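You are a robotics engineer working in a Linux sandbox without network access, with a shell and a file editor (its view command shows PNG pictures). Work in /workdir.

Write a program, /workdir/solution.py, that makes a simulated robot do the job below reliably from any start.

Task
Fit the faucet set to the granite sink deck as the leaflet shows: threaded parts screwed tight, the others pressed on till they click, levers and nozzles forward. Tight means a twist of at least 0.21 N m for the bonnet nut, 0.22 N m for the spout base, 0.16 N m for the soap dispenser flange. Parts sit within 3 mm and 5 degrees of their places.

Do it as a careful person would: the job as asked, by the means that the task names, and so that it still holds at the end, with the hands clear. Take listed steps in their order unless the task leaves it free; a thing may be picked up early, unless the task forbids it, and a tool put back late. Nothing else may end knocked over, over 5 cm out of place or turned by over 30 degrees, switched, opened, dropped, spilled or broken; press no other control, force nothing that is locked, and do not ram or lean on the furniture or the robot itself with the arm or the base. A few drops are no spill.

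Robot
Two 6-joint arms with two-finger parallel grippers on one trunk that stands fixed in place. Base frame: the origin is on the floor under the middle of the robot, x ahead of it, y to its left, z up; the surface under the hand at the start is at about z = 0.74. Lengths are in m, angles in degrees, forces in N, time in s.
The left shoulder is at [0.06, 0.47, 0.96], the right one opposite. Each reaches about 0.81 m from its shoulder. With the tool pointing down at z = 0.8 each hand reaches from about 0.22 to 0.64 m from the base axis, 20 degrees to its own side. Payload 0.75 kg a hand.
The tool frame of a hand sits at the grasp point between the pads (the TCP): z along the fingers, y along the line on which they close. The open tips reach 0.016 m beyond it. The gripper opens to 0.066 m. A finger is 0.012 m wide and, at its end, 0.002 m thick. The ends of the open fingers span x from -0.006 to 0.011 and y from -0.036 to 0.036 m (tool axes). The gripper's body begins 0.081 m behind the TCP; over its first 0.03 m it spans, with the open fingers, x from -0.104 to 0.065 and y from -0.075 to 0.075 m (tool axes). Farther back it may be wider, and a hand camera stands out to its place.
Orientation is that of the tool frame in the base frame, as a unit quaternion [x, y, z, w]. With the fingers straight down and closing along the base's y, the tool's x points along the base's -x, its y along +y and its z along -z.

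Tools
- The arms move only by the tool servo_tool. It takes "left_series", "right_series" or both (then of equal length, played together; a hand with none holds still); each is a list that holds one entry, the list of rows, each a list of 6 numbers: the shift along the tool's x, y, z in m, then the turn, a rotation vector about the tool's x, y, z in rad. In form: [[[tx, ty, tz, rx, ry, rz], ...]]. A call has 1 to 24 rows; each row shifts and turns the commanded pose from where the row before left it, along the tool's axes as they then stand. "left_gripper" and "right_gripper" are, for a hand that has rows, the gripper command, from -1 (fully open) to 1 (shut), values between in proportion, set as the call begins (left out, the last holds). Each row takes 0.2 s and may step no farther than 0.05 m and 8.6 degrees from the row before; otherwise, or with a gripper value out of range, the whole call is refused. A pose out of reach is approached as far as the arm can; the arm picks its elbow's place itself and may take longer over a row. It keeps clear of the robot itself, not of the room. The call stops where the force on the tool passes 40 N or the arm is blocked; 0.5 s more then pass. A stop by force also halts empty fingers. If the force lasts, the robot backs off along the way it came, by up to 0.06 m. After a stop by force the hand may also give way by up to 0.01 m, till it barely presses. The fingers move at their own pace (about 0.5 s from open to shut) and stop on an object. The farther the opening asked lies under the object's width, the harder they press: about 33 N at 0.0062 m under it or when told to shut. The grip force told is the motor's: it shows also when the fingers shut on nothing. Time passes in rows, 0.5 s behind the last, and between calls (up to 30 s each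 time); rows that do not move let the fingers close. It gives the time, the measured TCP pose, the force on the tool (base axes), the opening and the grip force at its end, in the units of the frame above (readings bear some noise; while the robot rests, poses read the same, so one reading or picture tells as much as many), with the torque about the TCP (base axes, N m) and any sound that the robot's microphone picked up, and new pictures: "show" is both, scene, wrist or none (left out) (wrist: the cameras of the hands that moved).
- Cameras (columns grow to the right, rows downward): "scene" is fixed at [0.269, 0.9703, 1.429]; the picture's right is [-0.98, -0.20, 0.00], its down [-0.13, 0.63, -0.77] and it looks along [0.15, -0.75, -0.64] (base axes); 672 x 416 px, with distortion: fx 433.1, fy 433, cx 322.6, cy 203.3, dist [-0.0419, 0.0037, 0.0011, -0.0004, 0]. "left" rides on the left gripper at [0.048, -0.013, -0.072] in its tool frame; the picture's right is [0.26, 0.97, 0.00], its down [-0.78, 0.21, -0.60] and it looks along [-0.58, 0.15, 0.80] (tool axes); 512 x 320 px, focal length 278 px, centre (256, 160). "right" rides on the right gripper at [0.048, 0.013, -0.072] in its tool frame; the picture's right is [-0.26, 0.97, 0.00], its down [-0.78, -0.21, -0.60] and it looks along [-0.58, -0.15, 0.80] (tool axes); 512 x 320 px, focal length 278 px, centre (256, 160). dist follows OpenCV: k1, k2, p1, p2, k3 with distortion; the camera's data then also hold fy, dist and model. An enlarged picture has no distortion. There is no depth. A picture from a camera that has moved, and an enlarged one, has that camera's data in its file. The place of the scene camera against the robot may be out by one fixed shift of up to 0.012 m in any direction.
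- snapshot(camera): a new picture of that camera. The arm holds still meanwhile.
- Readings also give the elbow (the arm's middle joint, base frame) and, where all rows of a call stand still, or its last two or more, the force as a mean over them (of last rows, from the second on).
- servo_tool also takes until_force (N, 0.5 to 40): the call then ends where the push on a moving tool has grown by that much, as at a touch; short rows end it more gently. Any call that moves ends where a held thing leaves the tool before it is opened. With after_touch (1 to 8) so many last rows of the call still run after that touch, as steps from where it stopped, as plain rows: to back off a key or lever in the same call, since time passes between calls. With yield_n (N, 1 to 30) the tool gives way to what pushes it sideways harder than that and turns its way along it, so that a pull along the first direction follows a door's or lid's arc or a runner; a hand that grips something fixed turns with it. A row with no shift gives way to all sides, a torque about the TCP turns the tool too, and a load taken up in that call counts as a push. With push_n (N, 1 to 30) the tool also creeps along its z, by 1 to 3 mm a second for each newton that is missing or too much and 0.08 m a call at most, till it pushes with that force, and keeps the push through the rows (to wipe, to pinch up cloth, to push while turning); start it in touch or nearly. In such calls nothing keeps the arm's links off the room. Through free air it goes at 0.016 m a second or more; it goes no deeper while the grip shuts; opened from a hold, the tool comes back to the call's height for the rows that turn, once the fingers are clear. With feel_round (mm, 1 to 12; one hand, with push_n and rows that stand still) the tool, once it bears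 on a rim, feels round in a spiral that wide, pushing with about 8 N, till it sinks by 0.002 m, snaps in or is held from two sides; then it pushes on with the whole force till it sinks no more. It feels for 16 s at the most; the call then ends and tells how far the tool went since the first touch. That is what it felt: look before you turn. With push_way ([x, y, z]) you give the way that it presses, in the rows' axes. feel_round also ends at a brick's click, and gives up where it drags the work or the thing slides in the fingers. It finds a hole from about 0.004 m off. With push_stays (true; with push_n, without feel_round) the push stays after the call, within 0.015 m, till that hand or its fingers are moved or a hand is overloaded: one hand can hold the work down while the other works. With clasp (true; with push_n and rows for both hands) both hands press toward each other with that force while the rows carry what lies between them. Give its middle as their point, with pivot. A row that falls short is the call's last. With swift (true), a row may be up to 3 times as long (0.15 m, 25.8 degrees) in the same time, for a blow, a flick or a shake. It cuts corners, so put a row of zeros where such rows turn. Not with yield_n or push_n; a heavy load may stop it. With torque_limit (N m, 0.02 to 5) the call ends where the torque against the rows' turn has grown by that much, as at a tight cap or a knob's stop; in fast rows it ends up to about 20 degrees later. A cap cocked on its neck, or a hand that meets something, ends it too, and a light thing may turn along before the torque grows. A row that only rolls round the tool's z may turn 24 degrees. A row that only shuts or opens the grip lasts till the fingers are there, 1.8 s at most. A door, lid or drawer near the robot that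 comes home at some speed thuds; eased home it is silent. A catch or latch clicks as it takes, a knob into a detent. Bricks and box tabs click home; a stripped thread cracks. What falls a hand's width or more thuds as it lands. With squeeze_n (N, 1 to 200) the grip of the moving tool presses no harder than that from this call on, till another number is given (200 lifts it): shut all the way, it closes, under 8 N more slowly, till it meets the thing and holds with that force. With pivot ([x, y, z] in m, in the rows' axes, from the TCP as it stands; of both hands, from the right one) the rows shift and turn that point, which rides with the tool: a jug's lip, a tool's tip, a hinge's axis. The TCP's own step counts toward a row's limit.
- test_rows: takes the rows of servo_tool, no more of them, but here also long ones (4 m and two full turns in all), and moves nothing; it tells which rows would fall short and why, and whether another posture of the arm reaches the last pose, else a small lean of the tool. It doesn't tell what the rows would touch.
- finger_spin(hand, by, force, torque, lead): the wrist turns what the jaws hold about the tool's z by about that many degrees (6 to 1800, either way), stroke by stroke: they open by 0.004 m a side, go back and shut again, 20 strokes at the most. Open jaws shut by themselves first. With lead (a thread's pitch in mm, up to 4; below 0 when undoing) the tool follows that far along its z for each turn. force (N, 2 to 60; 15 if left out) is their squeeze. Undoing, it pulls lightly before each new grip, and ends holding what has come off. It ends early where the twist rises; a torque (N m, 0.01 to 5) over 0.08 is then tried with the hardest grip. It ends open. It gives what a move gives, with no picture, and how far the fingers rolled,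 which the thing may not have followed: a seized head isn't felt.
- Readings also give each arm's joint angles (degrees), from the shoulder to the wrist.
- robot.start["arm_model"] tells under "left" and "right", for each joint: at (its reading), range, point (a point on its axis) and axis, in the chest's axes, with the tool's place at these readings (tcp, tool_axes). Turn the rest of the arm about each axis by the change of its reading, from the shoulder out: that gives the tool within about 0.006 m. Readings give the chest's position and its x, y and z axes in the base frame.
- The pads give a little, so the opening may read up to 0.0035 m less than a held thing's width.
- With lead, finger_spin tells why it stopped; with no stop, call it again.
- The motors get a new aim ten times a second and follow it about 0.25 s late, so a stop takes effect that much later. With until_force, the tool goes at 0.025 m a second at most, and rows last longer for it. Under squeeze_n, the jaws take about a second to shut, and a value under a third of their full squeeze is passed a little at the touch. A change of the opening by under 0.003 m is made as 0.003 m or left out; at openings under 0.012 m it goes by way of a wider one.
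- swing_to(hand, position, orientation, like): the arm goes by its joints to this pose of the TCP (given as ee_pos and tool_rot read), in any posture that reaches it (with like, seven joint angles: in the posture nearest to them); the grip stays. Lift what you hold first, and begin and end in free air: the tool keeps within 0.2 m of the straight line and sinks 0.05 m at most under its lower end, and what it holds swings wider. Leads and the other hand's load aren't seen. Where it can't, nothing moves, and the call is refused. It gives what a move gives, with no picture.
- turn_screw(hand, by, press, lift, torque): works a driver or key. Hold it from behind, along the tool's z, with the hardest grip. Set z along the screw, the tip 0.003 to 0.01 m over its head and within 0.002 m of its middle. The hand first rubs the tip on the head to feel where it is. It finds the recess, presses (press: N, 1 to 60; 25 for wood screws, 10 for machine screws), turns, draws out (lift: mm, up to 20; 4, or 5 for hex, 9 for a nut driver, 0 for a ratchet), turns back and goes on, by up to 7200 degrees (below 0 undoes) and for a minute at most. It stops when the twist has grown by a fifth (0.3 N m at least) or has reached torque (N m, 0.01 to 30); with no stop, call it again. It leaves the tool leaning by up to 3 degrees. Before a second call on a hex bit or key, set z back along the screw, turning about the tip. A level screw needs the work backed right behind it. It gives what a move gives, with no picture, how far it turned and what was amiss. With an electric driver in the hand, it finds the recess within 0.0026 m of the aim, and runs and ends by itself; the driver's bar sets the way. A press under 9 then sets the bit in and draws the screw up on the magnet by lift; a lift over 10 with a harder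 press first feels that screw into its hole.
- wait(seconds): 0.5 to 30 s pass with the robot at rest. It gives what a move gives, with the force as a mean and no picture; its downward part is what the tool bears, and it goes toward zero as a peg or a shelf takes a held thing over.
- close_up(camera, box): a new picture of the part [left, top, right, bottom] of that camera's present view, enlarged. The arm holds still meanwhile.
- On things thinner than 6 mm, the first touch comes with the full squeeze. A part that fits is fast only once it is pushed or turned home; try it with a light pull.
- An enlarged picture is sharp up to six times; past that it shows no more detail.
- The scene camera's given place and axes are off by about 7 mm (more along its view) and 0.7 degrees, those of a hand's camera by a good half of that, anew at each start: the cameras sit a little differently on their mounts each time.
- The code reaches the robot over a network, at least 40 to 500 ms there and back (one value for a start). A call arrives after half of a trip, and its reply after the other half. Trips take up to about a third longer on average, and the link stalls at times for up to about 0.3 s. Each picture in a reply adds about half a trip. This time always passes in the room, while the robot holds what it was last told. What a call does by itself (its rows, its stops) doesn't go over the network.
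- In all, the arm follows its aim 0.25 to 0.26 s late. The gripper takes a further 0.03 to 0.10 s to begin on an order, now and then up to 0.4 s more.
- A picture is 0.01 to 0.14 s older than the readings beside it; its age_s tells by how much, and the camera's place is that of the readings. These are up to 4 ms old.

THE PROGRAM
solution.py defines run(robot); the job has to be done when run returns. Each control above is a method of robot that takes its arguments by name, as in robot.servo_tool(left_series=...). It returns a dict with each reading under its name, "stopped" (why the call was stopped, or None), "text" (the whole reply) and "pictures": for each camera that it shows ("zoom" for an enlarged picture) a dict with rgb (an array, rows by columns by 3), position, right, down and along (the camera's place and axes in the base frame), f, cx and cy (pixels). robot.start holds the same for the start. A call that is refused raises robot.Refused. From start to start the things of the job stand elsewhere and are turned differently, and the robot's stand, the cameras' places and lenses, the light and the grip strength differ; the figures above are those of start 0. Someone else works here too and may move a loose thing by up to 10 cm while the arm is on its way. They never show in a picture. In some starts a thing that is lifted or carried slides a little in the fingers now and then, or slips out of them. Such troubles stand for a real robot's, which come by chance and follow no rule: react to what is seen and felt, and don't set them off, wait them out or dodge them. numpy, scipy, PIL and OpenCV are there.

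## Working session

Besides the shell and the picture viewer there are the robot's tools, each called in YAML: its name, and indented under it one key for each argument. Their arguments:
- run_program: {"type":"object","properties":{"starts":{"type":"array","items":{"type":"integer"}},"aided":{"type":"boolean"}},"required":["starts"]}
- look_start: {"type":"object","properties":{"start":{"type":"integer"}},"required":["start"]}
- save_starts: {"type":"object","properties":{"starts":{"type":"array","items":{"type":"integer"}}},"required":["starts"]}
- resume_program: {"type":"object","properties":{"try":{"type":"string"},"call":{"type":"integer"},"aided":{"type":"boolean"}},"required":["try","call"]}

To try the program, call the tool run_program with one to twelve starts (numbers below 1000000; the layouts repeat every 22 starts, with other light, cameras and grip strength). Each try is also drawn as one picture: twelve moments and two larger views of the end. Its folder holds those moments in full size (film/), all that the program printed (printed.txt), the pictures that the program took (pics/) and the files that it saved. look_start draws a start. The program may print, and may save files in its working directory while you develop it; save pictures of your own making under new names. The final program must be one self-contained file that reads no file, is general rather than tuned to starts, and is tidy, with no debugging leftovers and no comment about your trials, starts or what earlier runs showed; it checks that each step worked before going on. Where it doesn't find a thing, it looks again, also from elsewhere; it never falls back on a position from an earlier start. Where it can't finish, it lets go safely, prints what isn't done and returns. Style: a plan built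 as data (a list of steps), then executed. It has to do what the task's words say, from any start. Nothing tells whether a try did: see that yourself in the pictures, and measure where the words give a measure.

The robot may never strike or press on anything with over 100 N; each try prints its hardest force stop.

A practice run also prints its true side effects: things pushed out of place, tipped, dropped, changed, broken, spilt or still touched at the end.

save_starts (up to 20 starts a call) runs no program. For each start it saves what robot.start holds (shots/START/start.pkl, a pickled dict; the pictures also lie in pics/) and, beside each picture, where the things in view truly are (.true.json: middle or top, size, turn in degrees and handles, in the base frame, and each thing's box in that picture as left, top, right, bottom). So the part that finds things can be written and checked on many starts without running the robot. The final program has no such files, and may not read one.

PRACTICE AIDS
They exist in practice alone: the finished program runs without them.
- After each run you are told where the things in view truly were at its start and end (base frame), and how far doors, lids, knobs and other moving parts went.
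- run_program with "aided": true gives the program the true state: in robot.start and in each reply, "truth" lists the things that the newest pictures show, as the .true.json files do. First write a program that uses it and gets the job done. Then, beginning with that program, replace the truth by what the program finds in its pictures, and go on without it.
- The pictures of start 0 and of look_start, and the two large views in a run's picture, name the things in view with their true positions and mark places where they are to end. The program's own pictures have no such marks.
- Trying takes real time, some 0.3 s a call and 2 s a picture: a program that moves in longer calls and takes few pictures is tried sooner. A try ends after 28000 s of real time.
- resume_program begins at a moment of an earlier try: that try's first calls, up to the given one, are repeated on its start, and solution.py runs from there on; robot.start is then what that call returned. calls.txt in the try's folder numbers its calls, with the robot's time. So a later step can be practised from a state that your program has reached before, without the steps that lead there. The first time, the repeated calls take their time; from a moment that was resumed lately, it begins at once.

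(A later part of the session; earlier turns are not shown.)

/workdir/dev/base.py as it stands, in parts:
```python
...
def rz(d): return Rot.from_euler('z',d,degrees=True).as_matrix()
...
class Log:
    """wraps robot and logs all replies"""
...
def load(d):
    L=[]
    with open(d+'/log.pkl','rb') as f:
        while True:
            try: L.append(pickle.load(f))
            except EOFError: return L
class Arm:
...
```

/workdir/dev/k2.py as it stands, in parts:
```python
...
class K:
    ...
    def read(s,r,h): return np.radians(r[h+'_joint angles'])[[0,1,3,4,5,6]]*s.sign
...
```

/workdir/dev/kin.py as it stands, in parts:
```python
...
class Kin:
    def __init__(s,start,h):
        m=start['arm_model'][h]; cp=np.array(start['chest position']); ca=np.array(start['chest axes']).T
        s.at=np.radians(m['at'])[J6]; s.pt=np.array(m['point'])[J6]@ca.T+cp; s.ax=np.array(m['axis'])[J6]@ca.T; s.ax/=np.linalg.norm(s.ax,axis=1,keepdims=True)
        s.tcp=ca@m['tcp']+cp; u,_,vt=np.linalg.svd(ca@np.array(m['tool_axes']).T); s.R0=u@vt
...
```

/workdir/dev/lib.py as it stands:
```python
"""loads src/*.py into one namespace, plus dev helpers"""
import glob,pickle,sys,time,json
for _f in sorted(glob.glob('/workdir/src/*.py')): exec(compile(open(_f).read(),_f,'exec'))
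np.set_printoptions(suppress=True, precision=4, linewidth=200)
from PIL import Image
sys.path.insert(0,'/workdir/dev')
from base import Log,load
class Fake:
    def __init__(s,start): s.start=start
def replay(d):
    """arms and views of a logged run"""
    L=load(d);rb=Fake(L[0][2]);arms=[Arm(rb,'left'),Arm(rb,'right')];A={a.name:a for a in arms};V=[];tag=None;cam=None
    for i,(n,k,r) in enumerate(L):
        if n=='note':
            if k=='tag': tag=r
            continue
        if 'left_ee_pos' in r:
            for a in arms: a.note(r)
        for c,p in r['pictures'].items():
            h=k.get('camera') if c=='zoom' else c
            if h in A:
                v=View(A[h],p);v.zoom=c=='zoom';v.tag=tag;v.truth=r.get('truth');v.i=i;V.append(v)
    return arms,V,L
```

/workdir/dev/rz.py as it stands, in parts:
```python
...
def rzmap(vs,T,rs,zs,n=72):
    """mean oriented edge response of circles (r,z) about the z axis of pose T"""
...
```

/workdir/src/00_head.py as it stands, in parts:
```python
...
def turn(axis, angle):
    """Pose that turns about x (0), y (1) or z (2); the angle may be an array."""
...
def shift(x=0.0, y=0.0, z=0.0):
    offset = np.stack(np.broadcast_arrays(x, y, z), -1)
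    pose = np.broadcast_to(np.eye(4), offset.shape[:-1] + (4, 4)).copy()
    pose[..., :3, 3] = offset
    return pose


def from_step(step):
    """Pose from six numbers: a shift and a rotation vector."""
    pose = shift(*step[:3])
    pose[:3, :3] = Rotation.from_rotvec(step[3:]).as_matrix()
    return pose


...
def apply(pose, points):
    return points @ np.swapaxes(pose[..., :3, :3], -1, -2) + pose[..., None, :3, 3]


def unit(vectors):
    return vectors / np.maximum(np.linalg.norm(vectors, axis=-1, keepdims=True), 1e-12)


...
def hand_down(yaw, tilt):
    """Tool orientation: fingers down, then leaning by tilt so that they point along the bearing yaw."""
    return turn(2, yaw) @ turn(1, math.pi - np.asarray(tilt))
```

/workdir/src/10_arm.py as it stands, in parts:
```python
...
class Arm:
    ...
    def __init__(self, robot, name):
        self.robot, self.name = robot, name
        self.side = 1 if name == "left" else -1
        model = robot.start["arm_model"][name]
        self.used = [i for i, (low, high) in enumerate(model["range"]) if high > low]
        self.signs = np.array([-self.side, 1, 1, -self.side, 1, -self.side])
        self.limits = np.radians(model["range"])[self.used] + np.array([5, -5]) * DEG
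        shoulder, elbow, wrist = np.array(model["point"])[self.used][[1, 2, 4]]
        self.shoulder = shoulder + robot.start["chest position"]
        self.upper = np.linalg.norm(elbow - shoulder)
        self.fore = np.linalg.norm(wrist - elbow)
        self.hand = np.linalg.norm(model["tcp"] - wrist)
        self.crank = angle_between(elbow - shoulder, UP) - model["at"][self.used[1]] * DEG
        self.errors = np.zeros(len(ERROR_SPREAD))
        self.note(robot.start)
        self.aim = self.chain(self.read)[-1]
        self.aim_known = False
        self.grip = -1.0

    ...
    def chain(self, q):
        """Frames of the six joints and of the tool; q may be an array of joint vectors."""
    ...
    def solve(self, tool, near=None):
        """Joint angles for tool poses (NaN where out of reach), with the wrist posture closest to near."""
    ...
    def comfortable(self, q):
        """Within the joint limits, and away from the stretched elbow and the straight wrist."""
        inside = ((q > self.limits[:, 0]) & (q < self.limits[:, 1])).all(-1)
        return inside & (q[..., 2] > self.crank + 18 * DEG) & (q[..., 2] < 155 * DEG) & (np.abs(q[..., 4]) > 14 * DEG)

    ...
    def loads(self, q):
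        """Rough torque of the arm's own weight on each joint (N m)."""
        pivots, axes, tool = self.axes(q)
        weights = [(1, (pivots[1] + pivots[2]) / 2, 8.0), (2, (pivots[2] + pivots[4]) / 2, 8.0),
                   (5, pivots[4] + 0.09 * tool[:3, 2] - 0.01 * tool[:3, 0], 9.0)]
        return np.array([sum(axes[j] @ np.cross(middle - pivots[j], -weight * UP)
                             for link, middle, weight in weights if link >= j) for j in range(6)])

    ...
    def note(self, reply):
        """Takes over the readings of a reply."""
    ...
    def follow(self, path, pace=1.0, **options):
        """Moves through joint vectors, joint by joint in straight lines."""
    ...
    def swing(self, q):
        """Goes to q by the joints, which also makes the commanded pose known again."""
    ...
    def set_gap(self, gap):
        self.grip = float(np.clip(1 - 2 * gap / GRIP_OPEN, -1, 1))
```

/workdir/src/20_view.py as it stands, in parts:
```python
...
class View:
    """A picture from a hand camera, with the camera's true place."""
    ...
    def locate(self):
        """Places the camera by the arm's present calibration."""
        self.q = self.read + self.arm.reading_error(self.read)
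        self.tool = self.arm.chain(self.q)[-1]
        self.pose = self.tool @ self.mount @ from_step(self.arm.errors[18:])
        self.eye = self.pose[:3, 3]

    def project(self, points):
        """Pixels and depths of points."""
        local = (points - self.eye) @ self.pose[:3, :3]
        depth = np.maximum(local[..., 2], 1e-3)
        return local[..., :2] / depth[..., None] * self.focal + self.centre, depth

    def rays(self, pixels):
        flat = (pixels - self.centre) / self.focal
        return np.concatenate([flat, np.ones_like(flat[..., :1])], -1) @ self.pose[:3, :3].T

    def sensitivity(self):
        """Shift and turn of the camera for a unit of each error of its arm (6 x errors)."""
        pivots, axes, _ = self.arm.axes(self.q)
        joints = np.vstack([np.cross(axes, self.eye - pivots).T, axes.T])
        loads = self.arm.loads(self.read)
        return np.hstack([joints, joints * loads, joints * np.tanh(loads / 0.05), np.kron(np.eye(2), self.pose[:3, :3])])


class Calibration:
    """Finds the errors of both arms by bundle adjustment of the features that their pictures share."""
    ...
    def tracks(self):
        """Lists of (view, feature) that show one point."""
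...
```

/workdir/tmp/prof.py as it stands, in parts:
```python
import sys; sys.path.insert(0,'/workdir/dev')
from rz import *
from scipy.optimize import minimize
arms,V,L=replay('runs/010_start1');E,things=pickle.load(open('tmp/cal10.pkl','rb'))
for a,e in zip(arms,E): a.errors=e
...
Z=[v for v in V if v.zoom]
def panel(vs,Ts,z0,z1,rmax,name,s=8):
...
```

View /workdir/tmp/a.png

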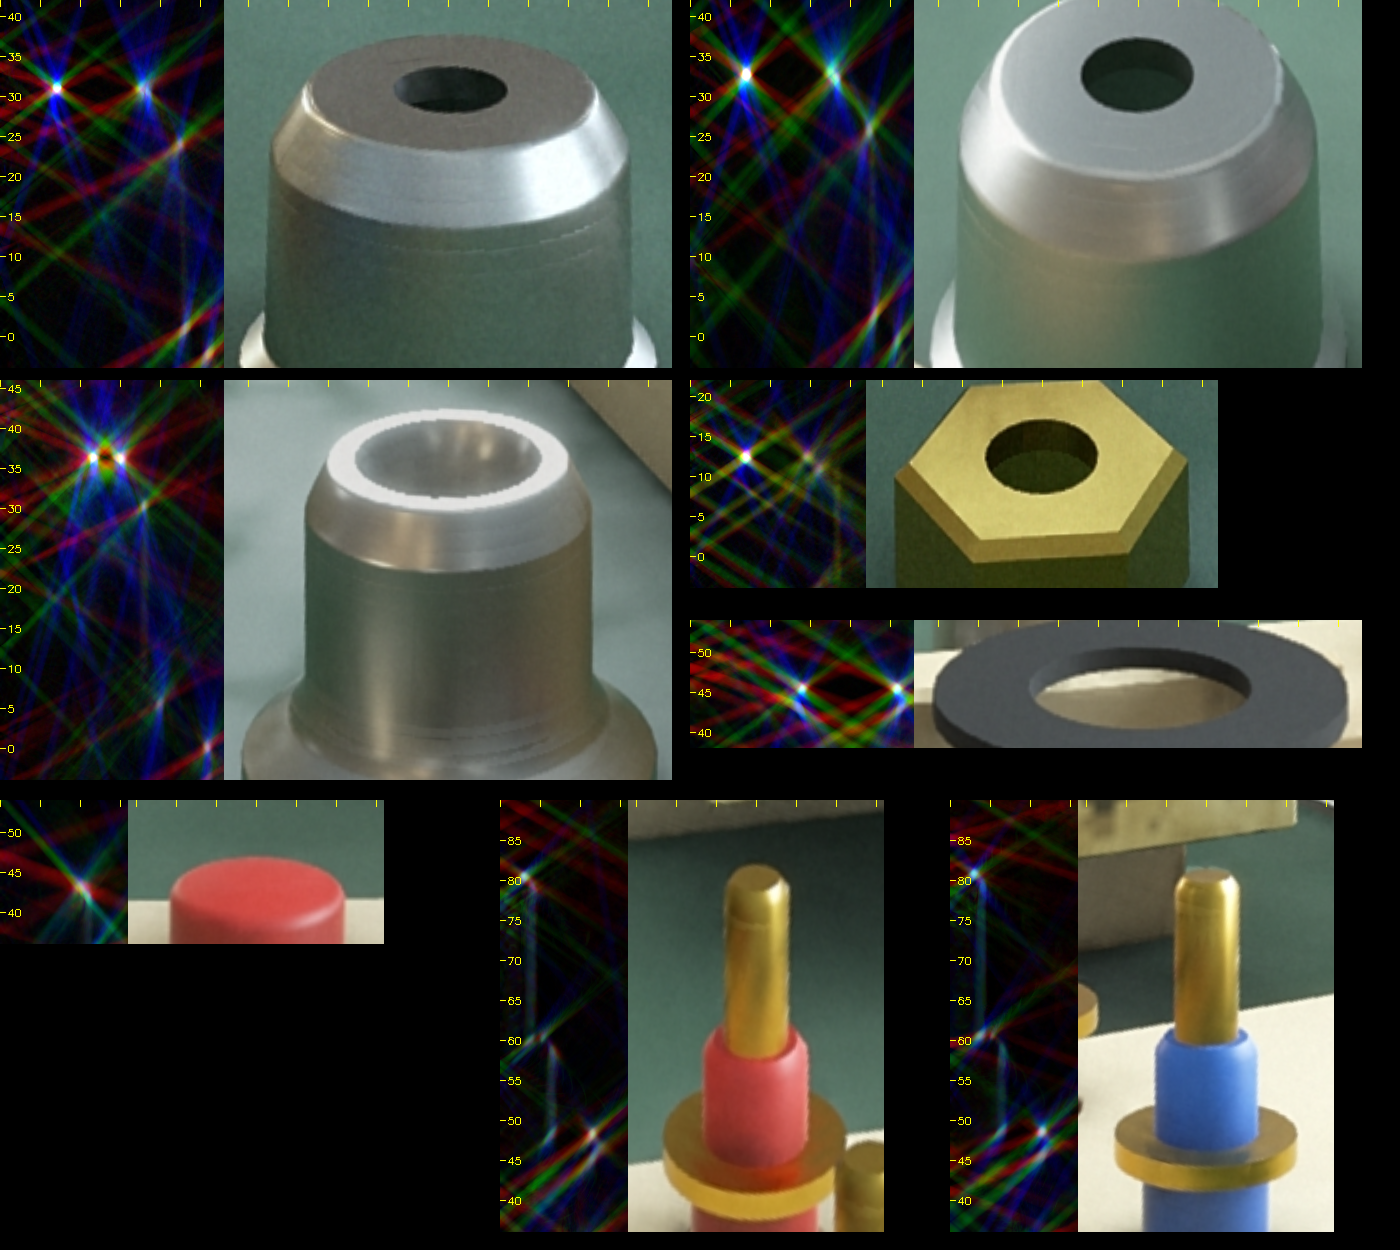

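```bash
cd /workdir; cat > tmp/ext.py <<'E'
import sys; sys.path.insert(0,'/workdir/dev')
from rz import *
import os
arms,V,L=replay('runs/010_start1');E,things=pickle.load(open('tmp/cal10.pkl','rb'))
print(L[0][2]['chest position'],L[0][2]['chest axes'],arms[0].shoulder,arms[1].shoulder,arms[0].upper,arms[0].fore,arms[0].hand,arms[0].crank/DEG)
print({str(r['chest position'])+str(r['chest axes']) for n,k,r in L if n!='note' and 'chest position' in r})
for a,e in zip(arms,E): a.errors=e
for v in V: v.locate()
if not os.path.exists('tmp/tr10.pkl'):
    cal=Calibration(arms)
    for v in V:
        if v.tag=='cal' and not v.zoom: cal.add(v)
    tr=cal.tracks()
    pickle.dump(([V.index(v) for v in cal.views],np.array([v for t in tr for v,_ in t]),np.repeat(np.arange(len(tr)),[len(t) for t in tr]),np.array([cal.features[v][0][f] for t in tr for v,f in t])),open('tmp/tr10.pkl','wb'))
vi,seen,pof,flat=pickle.load(open('tmp/tr10.pkl','rb'));W=[V[i] for i in vi]
# params per arm: 24 + 6 frames x 6 + focal
NP=24+36
def pose(v,e):
    a=v.arm;l=a.loads(v.read);q=v.read+e[:6]+e[6:12]*l+e[12:18]*np.tanh(l/.05);X=[from_step(e[24+6*k:30+6*k]) for k in range(6)]
    Fs=[shift(*a.shoulder)];Fs+=[Fs[-1]@X[0]@turn(2,q[0])];Fs+=[Fs[-1]@X[1]@turn(1,q[1])@shift(a.upper*math.sin(a.crank),0,a.upper*math.cos(a.crank))]
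    Fs+=[Fs[-1]@X[2]@turn(1,q[2])@shift(z=a.fore)];Fs+=[Fs[-1]@X[3]@turn(2,q[3])];Fs+=[Fs[-1]@X[4]@turn(1,q[4])]
    T=Fs[-1]@X[5]@turn(2,q[5])@shift(z=a.hand)@v.mount@from_step(e[18:24])
    J=np.hstack([np.block([[F[:3,:3],np.cross(F[:3,:3].T,T[:3,3]-F[:3,3]).T],[np.zeros((3,3)),F[:3,:3]]]) for F in Fs])
    return T,np.hstack([v.sensitivity(),J])
def pp(x): return np.add.reduceat(x,np.flatnonzero(np.diff(pof,prepend=-1)))
def ba(sp,rounds=14):
    e=np.array([np.r_[x,np.zeros(36)] for x in E]);st=np.tile(np.maximum(sp,1e-7),2)**-2.;pts=None;f=278
    for it in range(rounds):
        TJ=[pose(v,e[arms.index(v.arm)]) for v in W];Ps=np.array([t for t,_ in TJ])[seen];ey,ax=Ps[:,:3,3],Ps[:,:3,:3]
        if pts is None:
            r=unit((ax@np.c_[flat,np.ones(len(flat))][...,None])[...,0]);A=np.eye(3)-r[:,:,None]*r[:,None];pts=np.linalg.solve(pp(A)+1e-7*np.eye(3),pp(A@ey[...,None]))[...,0]
        o=pts[pof]-ey;l=(o[:,None]@ax)[:,0];d=np.maximum(l[:,2:],.03);m=(l[:,:2]/d-flat)*f;dist=np.linalg.norm(m,axis=1);w=1/np.hypot(1,dist/.5)
        bp=(np.swapaxes(ax[:,:,:2],1,2)-(l[:,:2]/d)[...,None]*ax[:,None,:,2])*(f*w/d[:,0])[:,None,None];bc=np.concatenate([-bp,np.cross(bp,o[:,None])],2)
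        ef=np.zeros((len(W),6,2*NP))
        for x,v,(t,J) in zip(ef,W,TJ): k=arms.index(v.arm)*NP;x[:,k:k+NP]=J
        be=bc@ef[seen];m*=w[:,None];ac=np.swapaxes(bp,1,2);so=np.linalg.inv(pp(ac@bp)+np.eye(3));co,pu=pp(ac@be),pp(ac@m[...,None])
        ro,ca=be.reshape(-1,2*NP),(so@co).reshape(-1,2*NP);H=ro.T@ro-co.reshape(-1,2*NP).T@ca+np.diag(st)
        ch=-np.linalg.solve(H,ro.T@m.ravel()-ca.T@pu.ravel()+st*e.ravel());pts=pts-(so@(pu+co@ch[:,None]))[...,0];e=e+ch.reshape(2,-1)
    print('cost',np.log1p((dist/.5)**2).sum().round(),'med',np.median(dist).round(3),'deck',np.median(pts[(abs(pts[:,2]-.804)<.006)&(abs(pts[:,0]-.62)<.04),2]).round(4))
    sd=np.sqrt(np.diag(np.linalg.inv(H))).reshape(2,-1);sc=np.r_[[1/DEG]*18,np.tile([1e3]*3+[1/DEG]*3,7)]
    for k in range(2): print(' '.join(f'{i}:{e[k,i]*sc[i]:.2f}±{sd[k,i]*sc[i]:.2f}' for i in range(NP) if sp[i]>1e-4 and (i<6 or abs(e[k,i])>2*sd[k,i])))
    return e
base=np.r_[ERROR_SPREAD,np.zeros(36)]
ba(base)
s=base.copy();s[24:29]=[5e-3]*3+[DEG]*2;ba(s)
s[24:]=np.tile([3e-3]*3+[.5*DEG]*3,6);e=ba(s)
E
time python3 tmp/ext.py
```

```text
[-0.0, -0.0, 0.9602] [[1.0, 0.0, 0.0], [0.0, 1.0, 0.0], [0.0, 0.0, 1.0]] [0.06   0.47   0.9602] [ 0.06   -0.47    0.9602] 0.3058307211514239 0.30008753722872267 0.19972208190382956 11.221760664198735
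{'[-0.0, -0.0, 0.9602][[1.0, 0.0, 0.0], [0.0, 1.0, 0.0], [0.0, 0.0, 1.0]]', '[-0.0, -0.0, 0.9602][[1.0, 0.0001, 0.0], [-0.0001, 1.0, 0.0], [0.0, 0.0, 1.0]]'}
cost 17810.0 med 0.298 deck 0.8024
0:-0.56±0.01 1:0.88±0.11 2:0.20±0.08 3:3.23±0.01 4:2.13±0.02 5:1.37±0.49 7:-0.02±0.00 8:-0.07±0.02 19:1.26±0.18
0:0.65±0.01 1:0.35±0.11 2:0.01±0.09 3:-0.26±0.01 4:-0.37±0.02 5:1.87±0.49 9:0.16±0.04 19:-0.95±0.20 20:0.63±0.20 21:0.30±0.02
cost 17622.0 med 0.291 deck 0.8031
0:-0.50±0.40 1:0.80±0.12 2:0.22±0.08 3:3.23±0.01 4:2.13±0.02 5:1.40±0.49 7:-0.02±0.00 8:-0.05±0.02 19:1.47±0.20
0:0.57±0.40 1:0.13±0.13 2:0.06±0.09 3:-0.27±0.01 4:-0.34±0.03 5:1.84±0.49 19:-1.09±0.23 21:0.24±0.02
cost 16949.0 med 0.266 deck 0.8033
0:-0.78±0.73 1:1.02±0.73 2:0.31±0.81 3:3.04±0.69 4:2.17±0.69 5:1.38±0.69 7:-0.02±0.01 9:0.12±0.06 17:-0.07±0.03 39:-0.11±0.02 41:0.09±0.03 45:-0.29±0.03 51:0.14±0.02 54:0.55±0.26
0:0.54±0.73 1:0.13±0.74 2:0.01±0.82 3:-0.28±0.69 4:-0.29±0.69 5:1.79±0.69 21:0.23±0.03
real	0m51.831s
user	1m20.797s
sys	0m2.096s
```

```bash
cd /workdir; cat > tmp/prof2.py <<'E'
from prof import *
def fix(p): return np.array([p[0]-.0098*p[1]-.0052,p[1]+.0098*p[0]-.0013,p[2]])
def centre2(vs,p,z0,z1,rmax,R=3):
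    rs=np.arange(4,rmax,.5)*MM;zs=np.arange(z0,z1,.7)*MM
    f=lambda d:-(rzmap(vs,shift(p[0]+d[0]*MM,p[1]+d[1]*MM,.7365),rs,zs,24).mean(0)**4).sum()
    g=[(x,y) for x in np.arange(-R,R+.1,1.5) for y in np.arange(-R,R+.1,1.5)];d=min(g,key=f)
    r=minimize(f,d,method='Nelder-Mead',options=dict(xatol=.05,fatol=1,initial_simplex=np.array(d)+[[0,0],[.7,0],[0,.7]]));print('  d',r.x,(p[:2]+r.x*MM),end=' ')
    return shift(p[0]+r.x[0]*MM,p[1]+r.x[1]*MM,.7365)
def sheet(ims,W=1500):
    x=y=h=0;S=np.zeros((3000,W,3),np.uint8)
    for im in ims:
        if x+im.shape[1]>W: x=0;y+=h+6;h=0
        S[y:y+im.shape[0],x:x+im.shape[1]]=im[:,:W];x+=im.shape[1]+6;h=max(h,im.shape[0])
    Image.fromarray(S[:y+h]).save('tmp/a.png')
if __name__=='__main__':
    ims=[]
    for i,z0,z1,rm in((18,60,110,20),(21,60,98,20),(24,60,98,20),(27,60,98,20),(55,58,72,20),(58,60,88,20)):
        vs=Z[i:i+3];T=centre2(vs,fix(vs[0].tag[1]),z0,z1,rm,4.5);ims.append(panel(vs,[T]*3,z0,z1,rm,vs[0].tag[0]))
    for i in (9,46):
        vs=Z[i:i+3];t=[t for t in things.values() if t['name']==vs[0].tag[0]][0];y=t['yaw']*DEG
        p=fix(vs[0].tag[1])-.0245*np.array([-math.sin(y),math.cos(y),0])*-1
        T=centre2(vs,p,25,36,15,3);ims.append(panel(vs,[T]*3,-3,36,20,vs[0].tag[0]))
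    vs=Z[43:46];T=centre2(vs,fix(vs[0].tag[1]),38,52,14,1.5);ims.append(panel(vs,[T]*3,34,52,14,'button'))
    sheet(ims)
E
time python3 tmp/prof2.py
```

```text
  d [2.8815 1.2719] [0.6242 0.3121] station0 (0.9,104.4:0.28) (0.5,103.8:0.29) (7.2,101.1:0.30) (11.8,99.1:0.79) (13.8,99.1:0.60) (1.9,99.0:0.29) (2.5,98.2:0.27) (3.4,97.1:0.75) (5.1,97.1:0.78) (7.5,96.5:0.30) (1.2,95.6:0.28) (3.4,95.5:0.42) (4.0,94.6:0.34) (2.8,94.5:0.36)
  d [2.6183 0.7396] [0.6233 0.2316] station1 (9.0,87.6:0.91) (11.2,87.5:0.76) (12.0,85.8:0.39) (11.2,83.6:0.25) (11.8,83.2:0.25) (11.9,81.9:0.23) (12.4,81.5:0.23) (12.1,80.5:0.24) (12.0,72.9:0.23) (12.2,67.6:0.29) (12.1,66.9:0.34) (15.6,65.6:0.43) (9.1,64.2:0.22) (10.8,61.5:0.23)
  d [0.3392 1.2828] [0.6204 0.1521] station2 (10.1,90.6:0.83) (12.1,90.6:0.56) (13.0,89.2:0.38) (10.9,88.4:0.41) (12.2,87.9:0.30) (11.8,87.3:0.31) (12.8,87.0:0.26) (7.0,86.0:0.24) (12.5,86.0:0.25) (13.0,85.8:0.26) (13.2,85.0:0.25) (5.6,84.4:0.24) (5.1,83.4:0.25) (13.1,66.9:0.29)
  d [0.5669 0.6422] [0.62   0.0715] station3 (6.6,90.1:0.28) (9.0,87.8:0.89) (11.1,87.8:0.72) (10.0,86.9:0.66) (12.1,85.5:0.37) (6.8,85.4:0.32) (12.0,84.9:0.36) (8.2,84.5:0.27) (0.0,78.6:0.24) (3.1,75.4:0.25) (12.2,67.0:0.47) (15.8,66.2:0.57) (10.1,65.5:0.35) (12.4,62.4:0.25)
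  d [-1.069  -0.0086] [ 0.6178 -0.0092] station4 (9.6,68.9:0.21) (19.2,68.8:0.20) (14.9,66.1:0.80) (10.4,63.2:0.20)
  d [-1.5549  0.0523] [ 0.6167 -0.0891] station5 (3.3,84.8:0.26) (8.0,82.4:0.40) (7.1,80.8:0.80) (9.0,80.6:0.67) (8.1,79.0:0.45) (10.1,79.0:0.32) (9.4,77.8:0.32) (9.9,77.1:0.30) (5.6,76.1:0.27) (5.2,75.5:0.24) (0.1,72.8:0.25) (1.2,71.5:0.25) (9.6,66.1:0.36) (8.1,64.0:0.25)
  d [-0.3243  0.8831] [0.5053 0.2742] hot lever handle (11.9,30.5:0.62) (4.5,30.4:0.83) (2.5,29.5:0.21) (13.5,28.6:0.55) (1.1,28.2:0.22) (11.1,26.6:0.25) (13.6,24.8:0.21) (12.9,10.4:0.24) (14.2,6.4:0.33) (15.2,3.3:0.25) (13.5,1.6:0.21) (12.6,0.9:0.23)
  d [-0.039  -0.6795] [ 0.4171 -0.0359] cold lever handle (0.0,34.4:0.21) (4.4,32.0:0.84) (11.8,32.0:0.62) (1.8,30.6:0.27) (13.6,30.1:0.54) (0.0,29.2:0.23) (11.4,28.1:0.26) (10.9,28.0:0.25) (13.0,12.5:0.27) (11.4,10.9:0.22) (13.9,7.9:0.33) (15.0,4.6:0.30) (11.2,2.1:0.20) (10.4,1.1:0.20)
  d [ 0.6651 -0.3608] [ 0.4977 -0.2298] button (10.1,46.8:0.52) (11.0,45.6:0.47) (13.6,41.9:0.20) (10.9,37.5:0.46)
real	0m35.936s
user	0m31.754s
sys	0m4.214s
```

View /workdir/tmp/a.png

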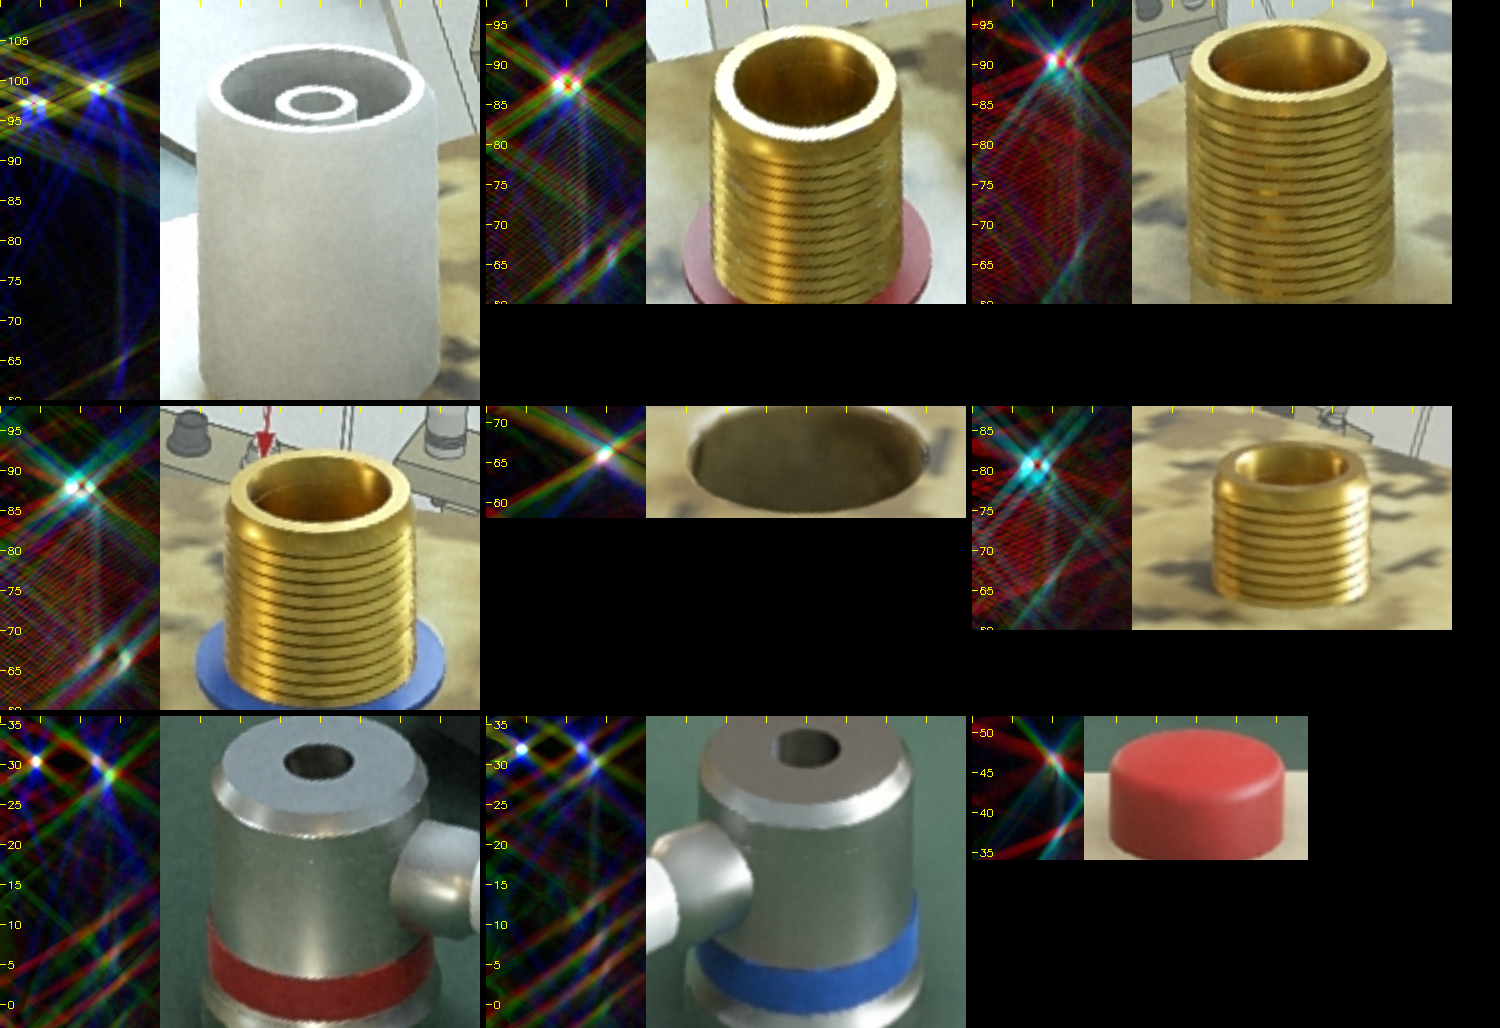

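```bash
cd /workdir
cat > solution.py <<'E'
import sys; sys.path.insert(0,'/workdir/dev')
from lib import *
def run(robot):
    robot=Log(robot); rng=np.random.default_rng(5); out=open('out.txt','w')
    arms=[Arm(robot,'left'),Arm(robot,'right')]
    E,things=pickle.load(open('/workdir/tmp/cal10.pkl','rb'))
    for a,e in zip(arms,E): a.errors=e
    T={t['name']:t for t in things.values()};deck=T['granite sink deck'];spout=np.array(T['gooseneck spout']['centre'])
    def park(a): a.follow([a.solve(shift(.22,.55*a.side,1.12)@hand_down(0,0))])
    def safe(a,q):
        for x in np.linspace(a.q,q,12):
            p=a.chain(x)[-1][:3,3]
            if p[2]<.84 or p[0]>deck['centre'][0]-(.04 if p[2]>.98 else .12) or (p[2]<1.03 and np.linalg.norm(p[:2]-spout[:2])<.2): return False
        return True
    def goto(a,q):
        if safe(a,q): a.follow([q],rest=4)
        else:
            m=a.solve(shift(.3,.25*a.side,1.08)@hand_down(-.5*a.side,0.1))
            a.follow([m,q],rest=4)
    def shot(a):
        r=a.note(robot.servo_tool(**{a.name+'_series':[[STILL]]},show='wrist'));return View(a,r['pictures'][a.name])
    def zoom(a,v,P,size,tag):
        c,d=v.project(P);h=max(27,.65*size*v.focal/d)
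        robot.note('tag',tag);box=[int(c[0]-1.6*h),int(c[1]-h),int(c[0]+1.6*h),int(c[1]+h)]
        try: robot.close_up(camera=a.name,box=np.clip(box,0,[512,320,512,320]).tolist())
        except robot.Refused as e: print(e,file=out)
    for a in arms: a.swing(a.solve(shift(.22,.55*a.side,1.12)@hand_down(0,0)))
    def view_of(a,P,tilt,dist):
        for k in range(1500):
            R=hand_down(rng.uniform(-150,150)*DEG,rng.uniform(*tilt)*DEG)@turn(0,rng.uniform(-12,12)*DEG)
            d=R[:3,:3]@unit(np.array([-.48,.13*a.side,.86]))
            eye=P-d*rng.uniform(*dist);Tt=shift(*(eye-R[:3,:3]@[.048,-.013*a.side,-.072]))@R;q=a.solve(Tt)
            p=Tt[:3,3]
            if a.comfortable(q) and p[2]>.87 and eye[2]>.88 and .15<p[0]<deck['centre'][0]-(.05 if p[2]>1 else .14) and p[1]*a.side>-.15 and q[2]<140*DEG and abs(q[0])<100*DEG and (p[2]>1.04 or np.linalg.norm(p[:2]-spout[:2])>.22): return q
    jobs=[('flange',(.366,-.155,.75),.06),('pump head',(.385,.215,.75),.08),('holder',(.576,-.37,.755),.06),('cover',(.385,.1,.755),.08),('cap',(.46,.393,.75),.07),('pump',(.733,-.295,.745),.075),('spout',(.722,.428,.79),.06),('spout',(.61,.428,.85),.06),('sprayer',(.47,.215,.75),.1)]
    for a in arms:
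        for n,P,size in jobs:
            P=np.array(P)
            if (P[1]>0.03)!=(a.side>0): continue
            for tilt,dist in(((30,50),(.22,.55)),((20,40),(.22,.5)),((5,25),(.22,.5)),((-35,-10),(.22,.4))):
                q=view_of(a,P,tilt,dist)
                if q is None: print('no view',n,tilt,file=out);continue
                goto(a,q);robot.note('tag','cal');zoom(a,shot(a),P,size,(n,P))
        park(a)
    L,R=arms
    for a,b in((L,R),(R,L)):
        b.follow([b.solve(shift(.33,-.2*a.side,.98)@hand_down(70*DEG*a.side,50*DEG))],rest=3)
        for gap,yaw in((.066,0),(.066,-90),(.066,90),(.02,45),(.0,0),(.0,-90))[:6 if a is L else 2]:
            a.set_gap(gap);a.follow([a.solve(shift(.42,.14*a.side,.98)@hand_down(yaw*DEG*a.side,0))],rest=4)
            robot.note('tag',('self',));shot(a)
            tag=('gripper',a.name,a.read.copy(),a.gap);robot.note('tag','cal');v=shot(b)
            zoom(b,v,apply(a.pose,np.array([[0,0,-.02]]))[0],.07,tag);zoom(b,v,apply(a.pose,np.array([[-.02,0,-.1]]))[0],.2,tag)
        a.set_gap(.066);park(a);park(b)
E
```

```text
(no output)
```

run_program:
  starts: [1]
  aided: true

```text
start 1: the program ran to its end; ended at 306 s after 155 calls; force stops 0; side effects: none; picture: runs/011_start1/film.png
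truly, at the start (base frame, m): granite sink deck middle [0.626, 0.106, 0.791], turned -91.0 degrees; red faucet cartridge middle [0.556, -0.235, 0.796], turned -91.0 degrees; handle escutcheon middle [0.396, 0.408, 0.758], turned 118.0 degrees; blue faucet cartridge middle [0.555, -0.291, 0.796], turned -91.0 degrees; handle escutcheon middle [0.435, -0.36, 0.758], turned -175.0 degrees; spout gasket middle [0.439, -0.26, 0.787], turned -91.0 degrees; soap pump middle [0.735, -0.301, 0.748], turned -171.0 degrees; side sprayer middle [0.478, 0.211, 0.754], turned -79.0 degrees; bonnet nut middle [0.366, 0.273, 0.748], turned -64.0 degrees; hot lever handle middle [0.489, 0.269, 0.756], turned -88.0 degrees; red index button middle [0.5, -0.233, 0.779], turned -91.0 degrees; bonnet nut middle [0.501, 0.094, 0.748], turned 143.0 degrees; cold lever handle middle [0.4, -0.049, 0.756], turned -63.0 degrees; blue index button middle [0.499, -0.289, 0.779], turned -91.0 degrees; spout base middle [0.455, -0.155, 0.76], turned 161.0 degrees; gooseneck spout middle [0.676, 0.423, 0.848], turned -90.0 degrees
truly, at the end (base frame, m): granite sink deck middle [0.626, 0.106, 0.791], turned -91.0 degrees; red faucet cartridge middle [0.556, -0.235, 0.796], turned -91.0 degrees; handle escutcheon middle [0.396, 0.408, 0.758], turned 118.0 degrees; blue faucet cartridge middle [0.555, -0.291, 0.796], turned -91.0 degrees; handle escutcheon middle [0.435, -0.36, 0.758], turned -175.0 degrees; spout gasket middle [0.439, -0.26, 0.787], turned -91.0 degrees; soap pump middle [0.735, -0.301, 0.748], turned -171.0 degrees; side sprayer middle [0.478, 0.211, 0.754], turned -79.0 degrees; bonnet nut middle [0.366, 0.273, 0.748], turned -64.0 degrees; hot lever handle middle [0.489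, 0.269, 0.756], turned -88.0 degrees; red index button middle [0.5, -0.233, 0.779], turned -91.0 degrees; bonnet nut middle [0.501, 0.094, 0.748], turned 143.0 degrees; cold lever handle middle [0.4, -0.049, 0.756], turned -63.0 degrees; blue index button middle [0.499, -0.289, 0.779], turned -91.0 degrees; spout base middle [0.455, -0.155, 0.76], turned 161.0 degrees; gooseneck spout middle [0.676, 0.423, 0.848], turned -90.0 degrees
```

```bash
cd /workdir; cat runs/011_start1/out.txt; cat > tmp/prof3.py <<'E'
from prof2 import *
import prof
arms,V,L=replay('runs/011_start1')
for a,e in zip(arms,E): a.errors=e
for v in V: v.locate()
Z=[v for v in V if v.zoom]
if __name__=='__main__':
    seen={}
    for v in V:
        for t in v.truth or []: seen[t['name']]=t
    for n,t in seen.items():
        if n not in {t['name'] for t in things.values()}: print(t)
    ims=[]
    for i,v in enumerate(Z):
        if v.tag[0]=='gripper': continue
        im=cv2.resize(np.ascontiguousarray(v.rgb[::-1,::-1]),(300,188),interpolation=cv2.INTER_AREA);cv2.putText(im,f'{i} {v.tag[0]}',(3,14),0,.45,(255,255,0),1);ims.append(im)
    sheet(ims,1540)
E
python3 tmp/prof3.py
```

```text
no view spout (-35, -10)
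no view pump (-35, -10)
```

View /workdir/tmp/a.png

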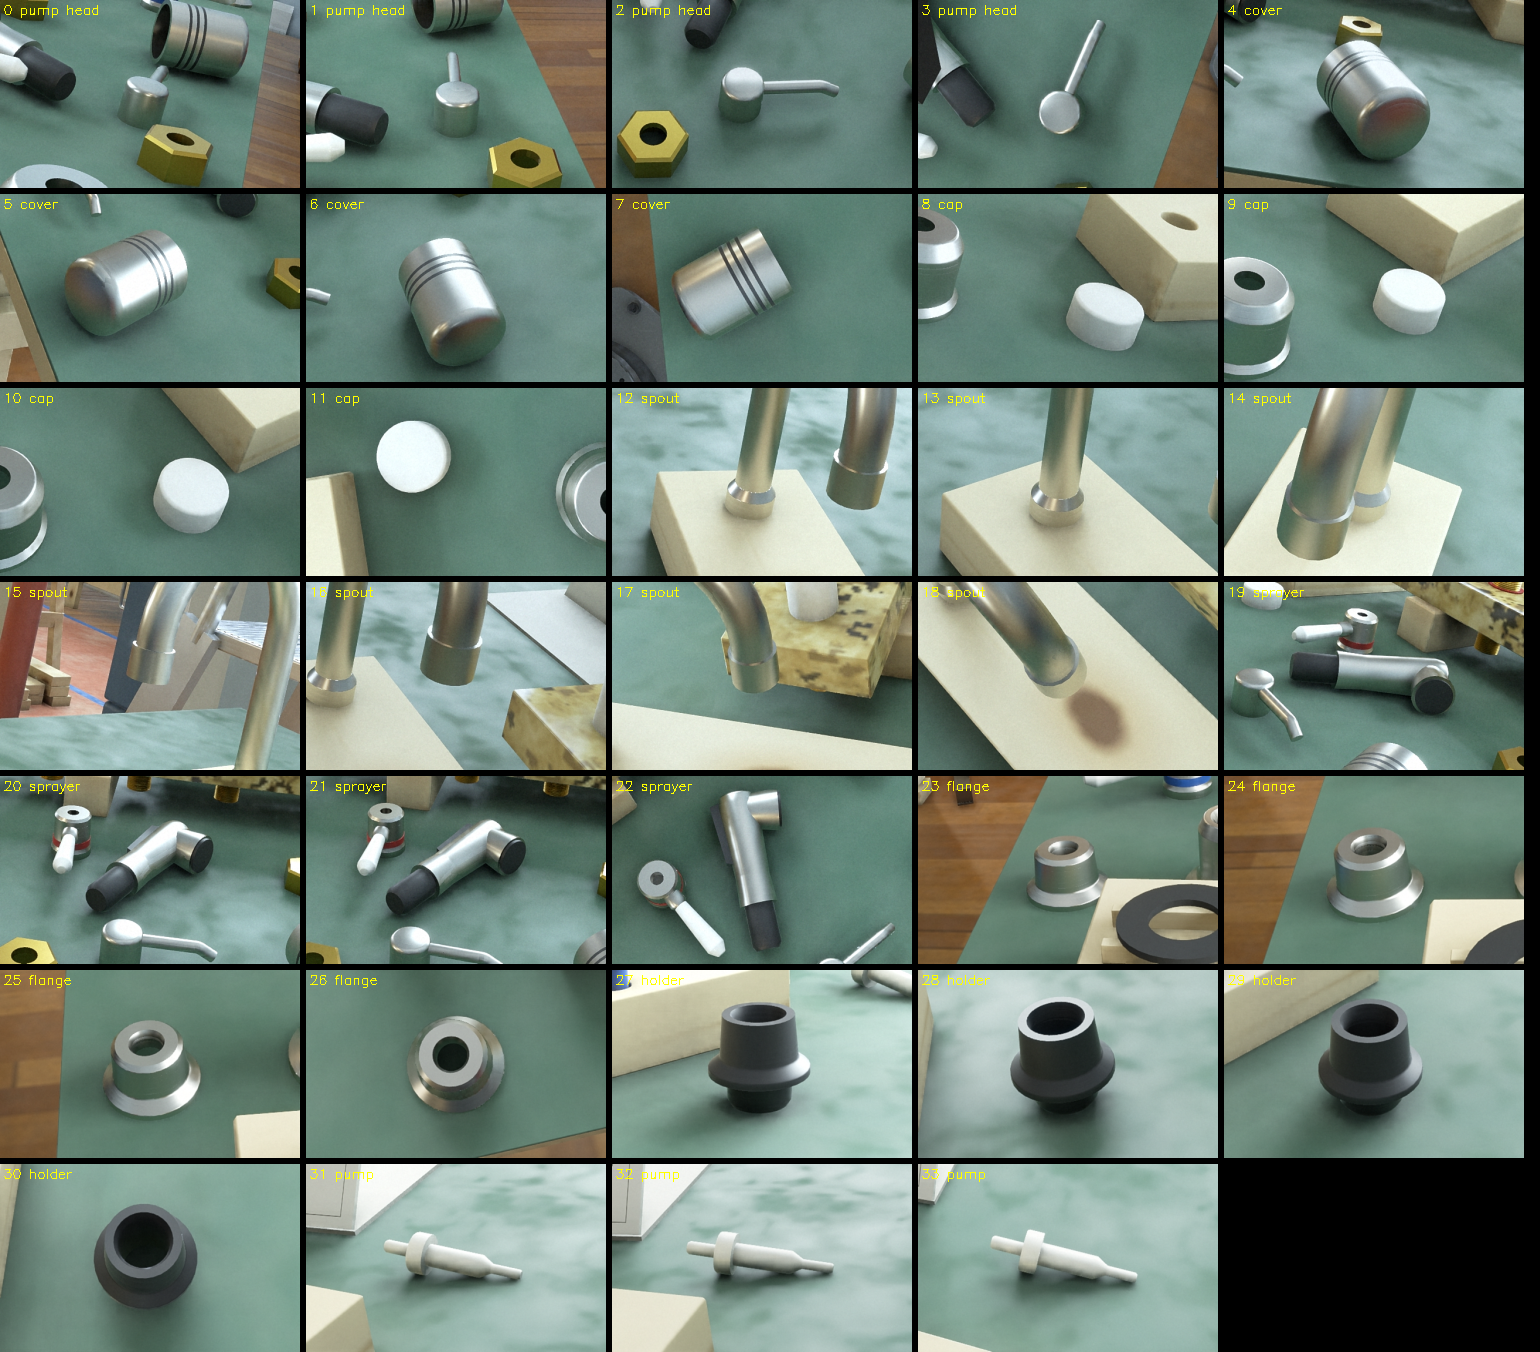

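```bash
cd /workdir; cat > tmp/prof4.py <<'E'
from prof3 import *
def tri(obs):
    A=np.zeros((3,3));b=np.zeros(3)
    for i,(x,y) in obs:
        v=Z[i];x-=306*(i%5);y-=194*(i//5);px=np.array([511-x*512/300,319-y*320/188]);r=unit(v.rays(px));M=np.eye(3)-np.outer(r,r);A+=M;b+=M@v.eye
    return np.linalg.solve(A,b)
def axis_pose(a,b,x=None):
    z=unit(b-a);y=unit(np.cross(z,UP if x is None else x));T=shift(*a);T[:3,:3]=np.c_[np.cross(y,z),y,z];return T
if __name__=='__main__':
    ims=[]
    for ii,o,z0,z1,rm in (([0,1,2],[(1,(456,92)),(2,(741,78)),(3,(1059,112))],-3,30,14),([8,9,10],[(8,(1105,298)),(9,(1409,283)),(10,(191,482))],-3,20,20),([23,24,25],[(23,(1063,847)),(24,(1374,843)),(25,(147,1042))],-3,28,24),([27,28,29],[(27,(758,1013)),(28,(1056,1017)),(29,(1369,1018))],-3,46,25),([12,13,14],[(12,(751,492)),(13,(1057,495))],34,62,18),([15,16,17],[(15,(151,652)),(16,(455,640))],80,135,18)):
        p=tri(o);print(p);vs=[Z[i] for i in ii];T=centre2(vs,p,z0,z1,rm,1.5);ims.append(panel(vs,[T]*3,z0,z1,rm,vs[0].tag[0],7))
    sheet(ims)
E
time python3 tmp/prof4.py
```

```text
[0.3854 0.2262 0.7583]
  d [-0.4233 -0.6048] [0.385  0.2256] pump head (11.4,20.0:0.52) (10.3,17.6:0.28)
[0.4777 0.3811 0.7516]
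  d [ 1.7834 -1.8348] [0.4795 0.3792] cap (17.6,12.9:0.76) (17.7,-2.3:0.38)
[ 0.3673 -0.1548  0.7613]
  d [-0.9502  0.1414] [ 0.3663 -0.1547] flange (9.6,26.1:0.21) (0.6,25.6:0.22) (7.7,24.3:0.71) (12.9,24.3:0.60) (10.1,22.3:0.23) (15.0,22.1:0.53) (4.9,22.0:0.26) (1.0,20.1:0.22) (6.6,20.1:0.25) (16.3,7.7:0.41) (15.0,6.1:0.28) (23.1,5.1:0.21) (20.9,3.0:0.43) (21.0,0.3:0.24)
[ 0.5766 -0.3695  0.7762]
  d [-0.0393  0.0227] [ 0.5766 -0.3694] holder (6.4,42.6:0.25) (9.1,41.3:0.29) (11.7,39.4:0.85) (15.4,39.3:0.69) (13.6,38.1:0.46) (9.7,37.4:0.36) (8.4,36.6:0.32) (7.1,35.9:0.27) (5.1,35.0:0.23) (7.6,33.0:0.25) (16.3,20.1:0.27) (21.7,16.1:0.45) (21.7,13.1:0.40) (11.7,-1.3:0.34)
[0.7239 0.43   0.7792]
  d [-0.8181  0.4506] [0.7231 0.4304] spout (13.4,44.0:0.31)
[0.6113 0.429  0.8631]
  d [-1.6401  1.9122] [0.6097 0.431 ] spout (11.4,131.3:0.21) (11.3,114.1:0.23) (0.3,108.3:0.21)
real	0m20.126s
user	0m19.173s
sys	0m2.269s
```

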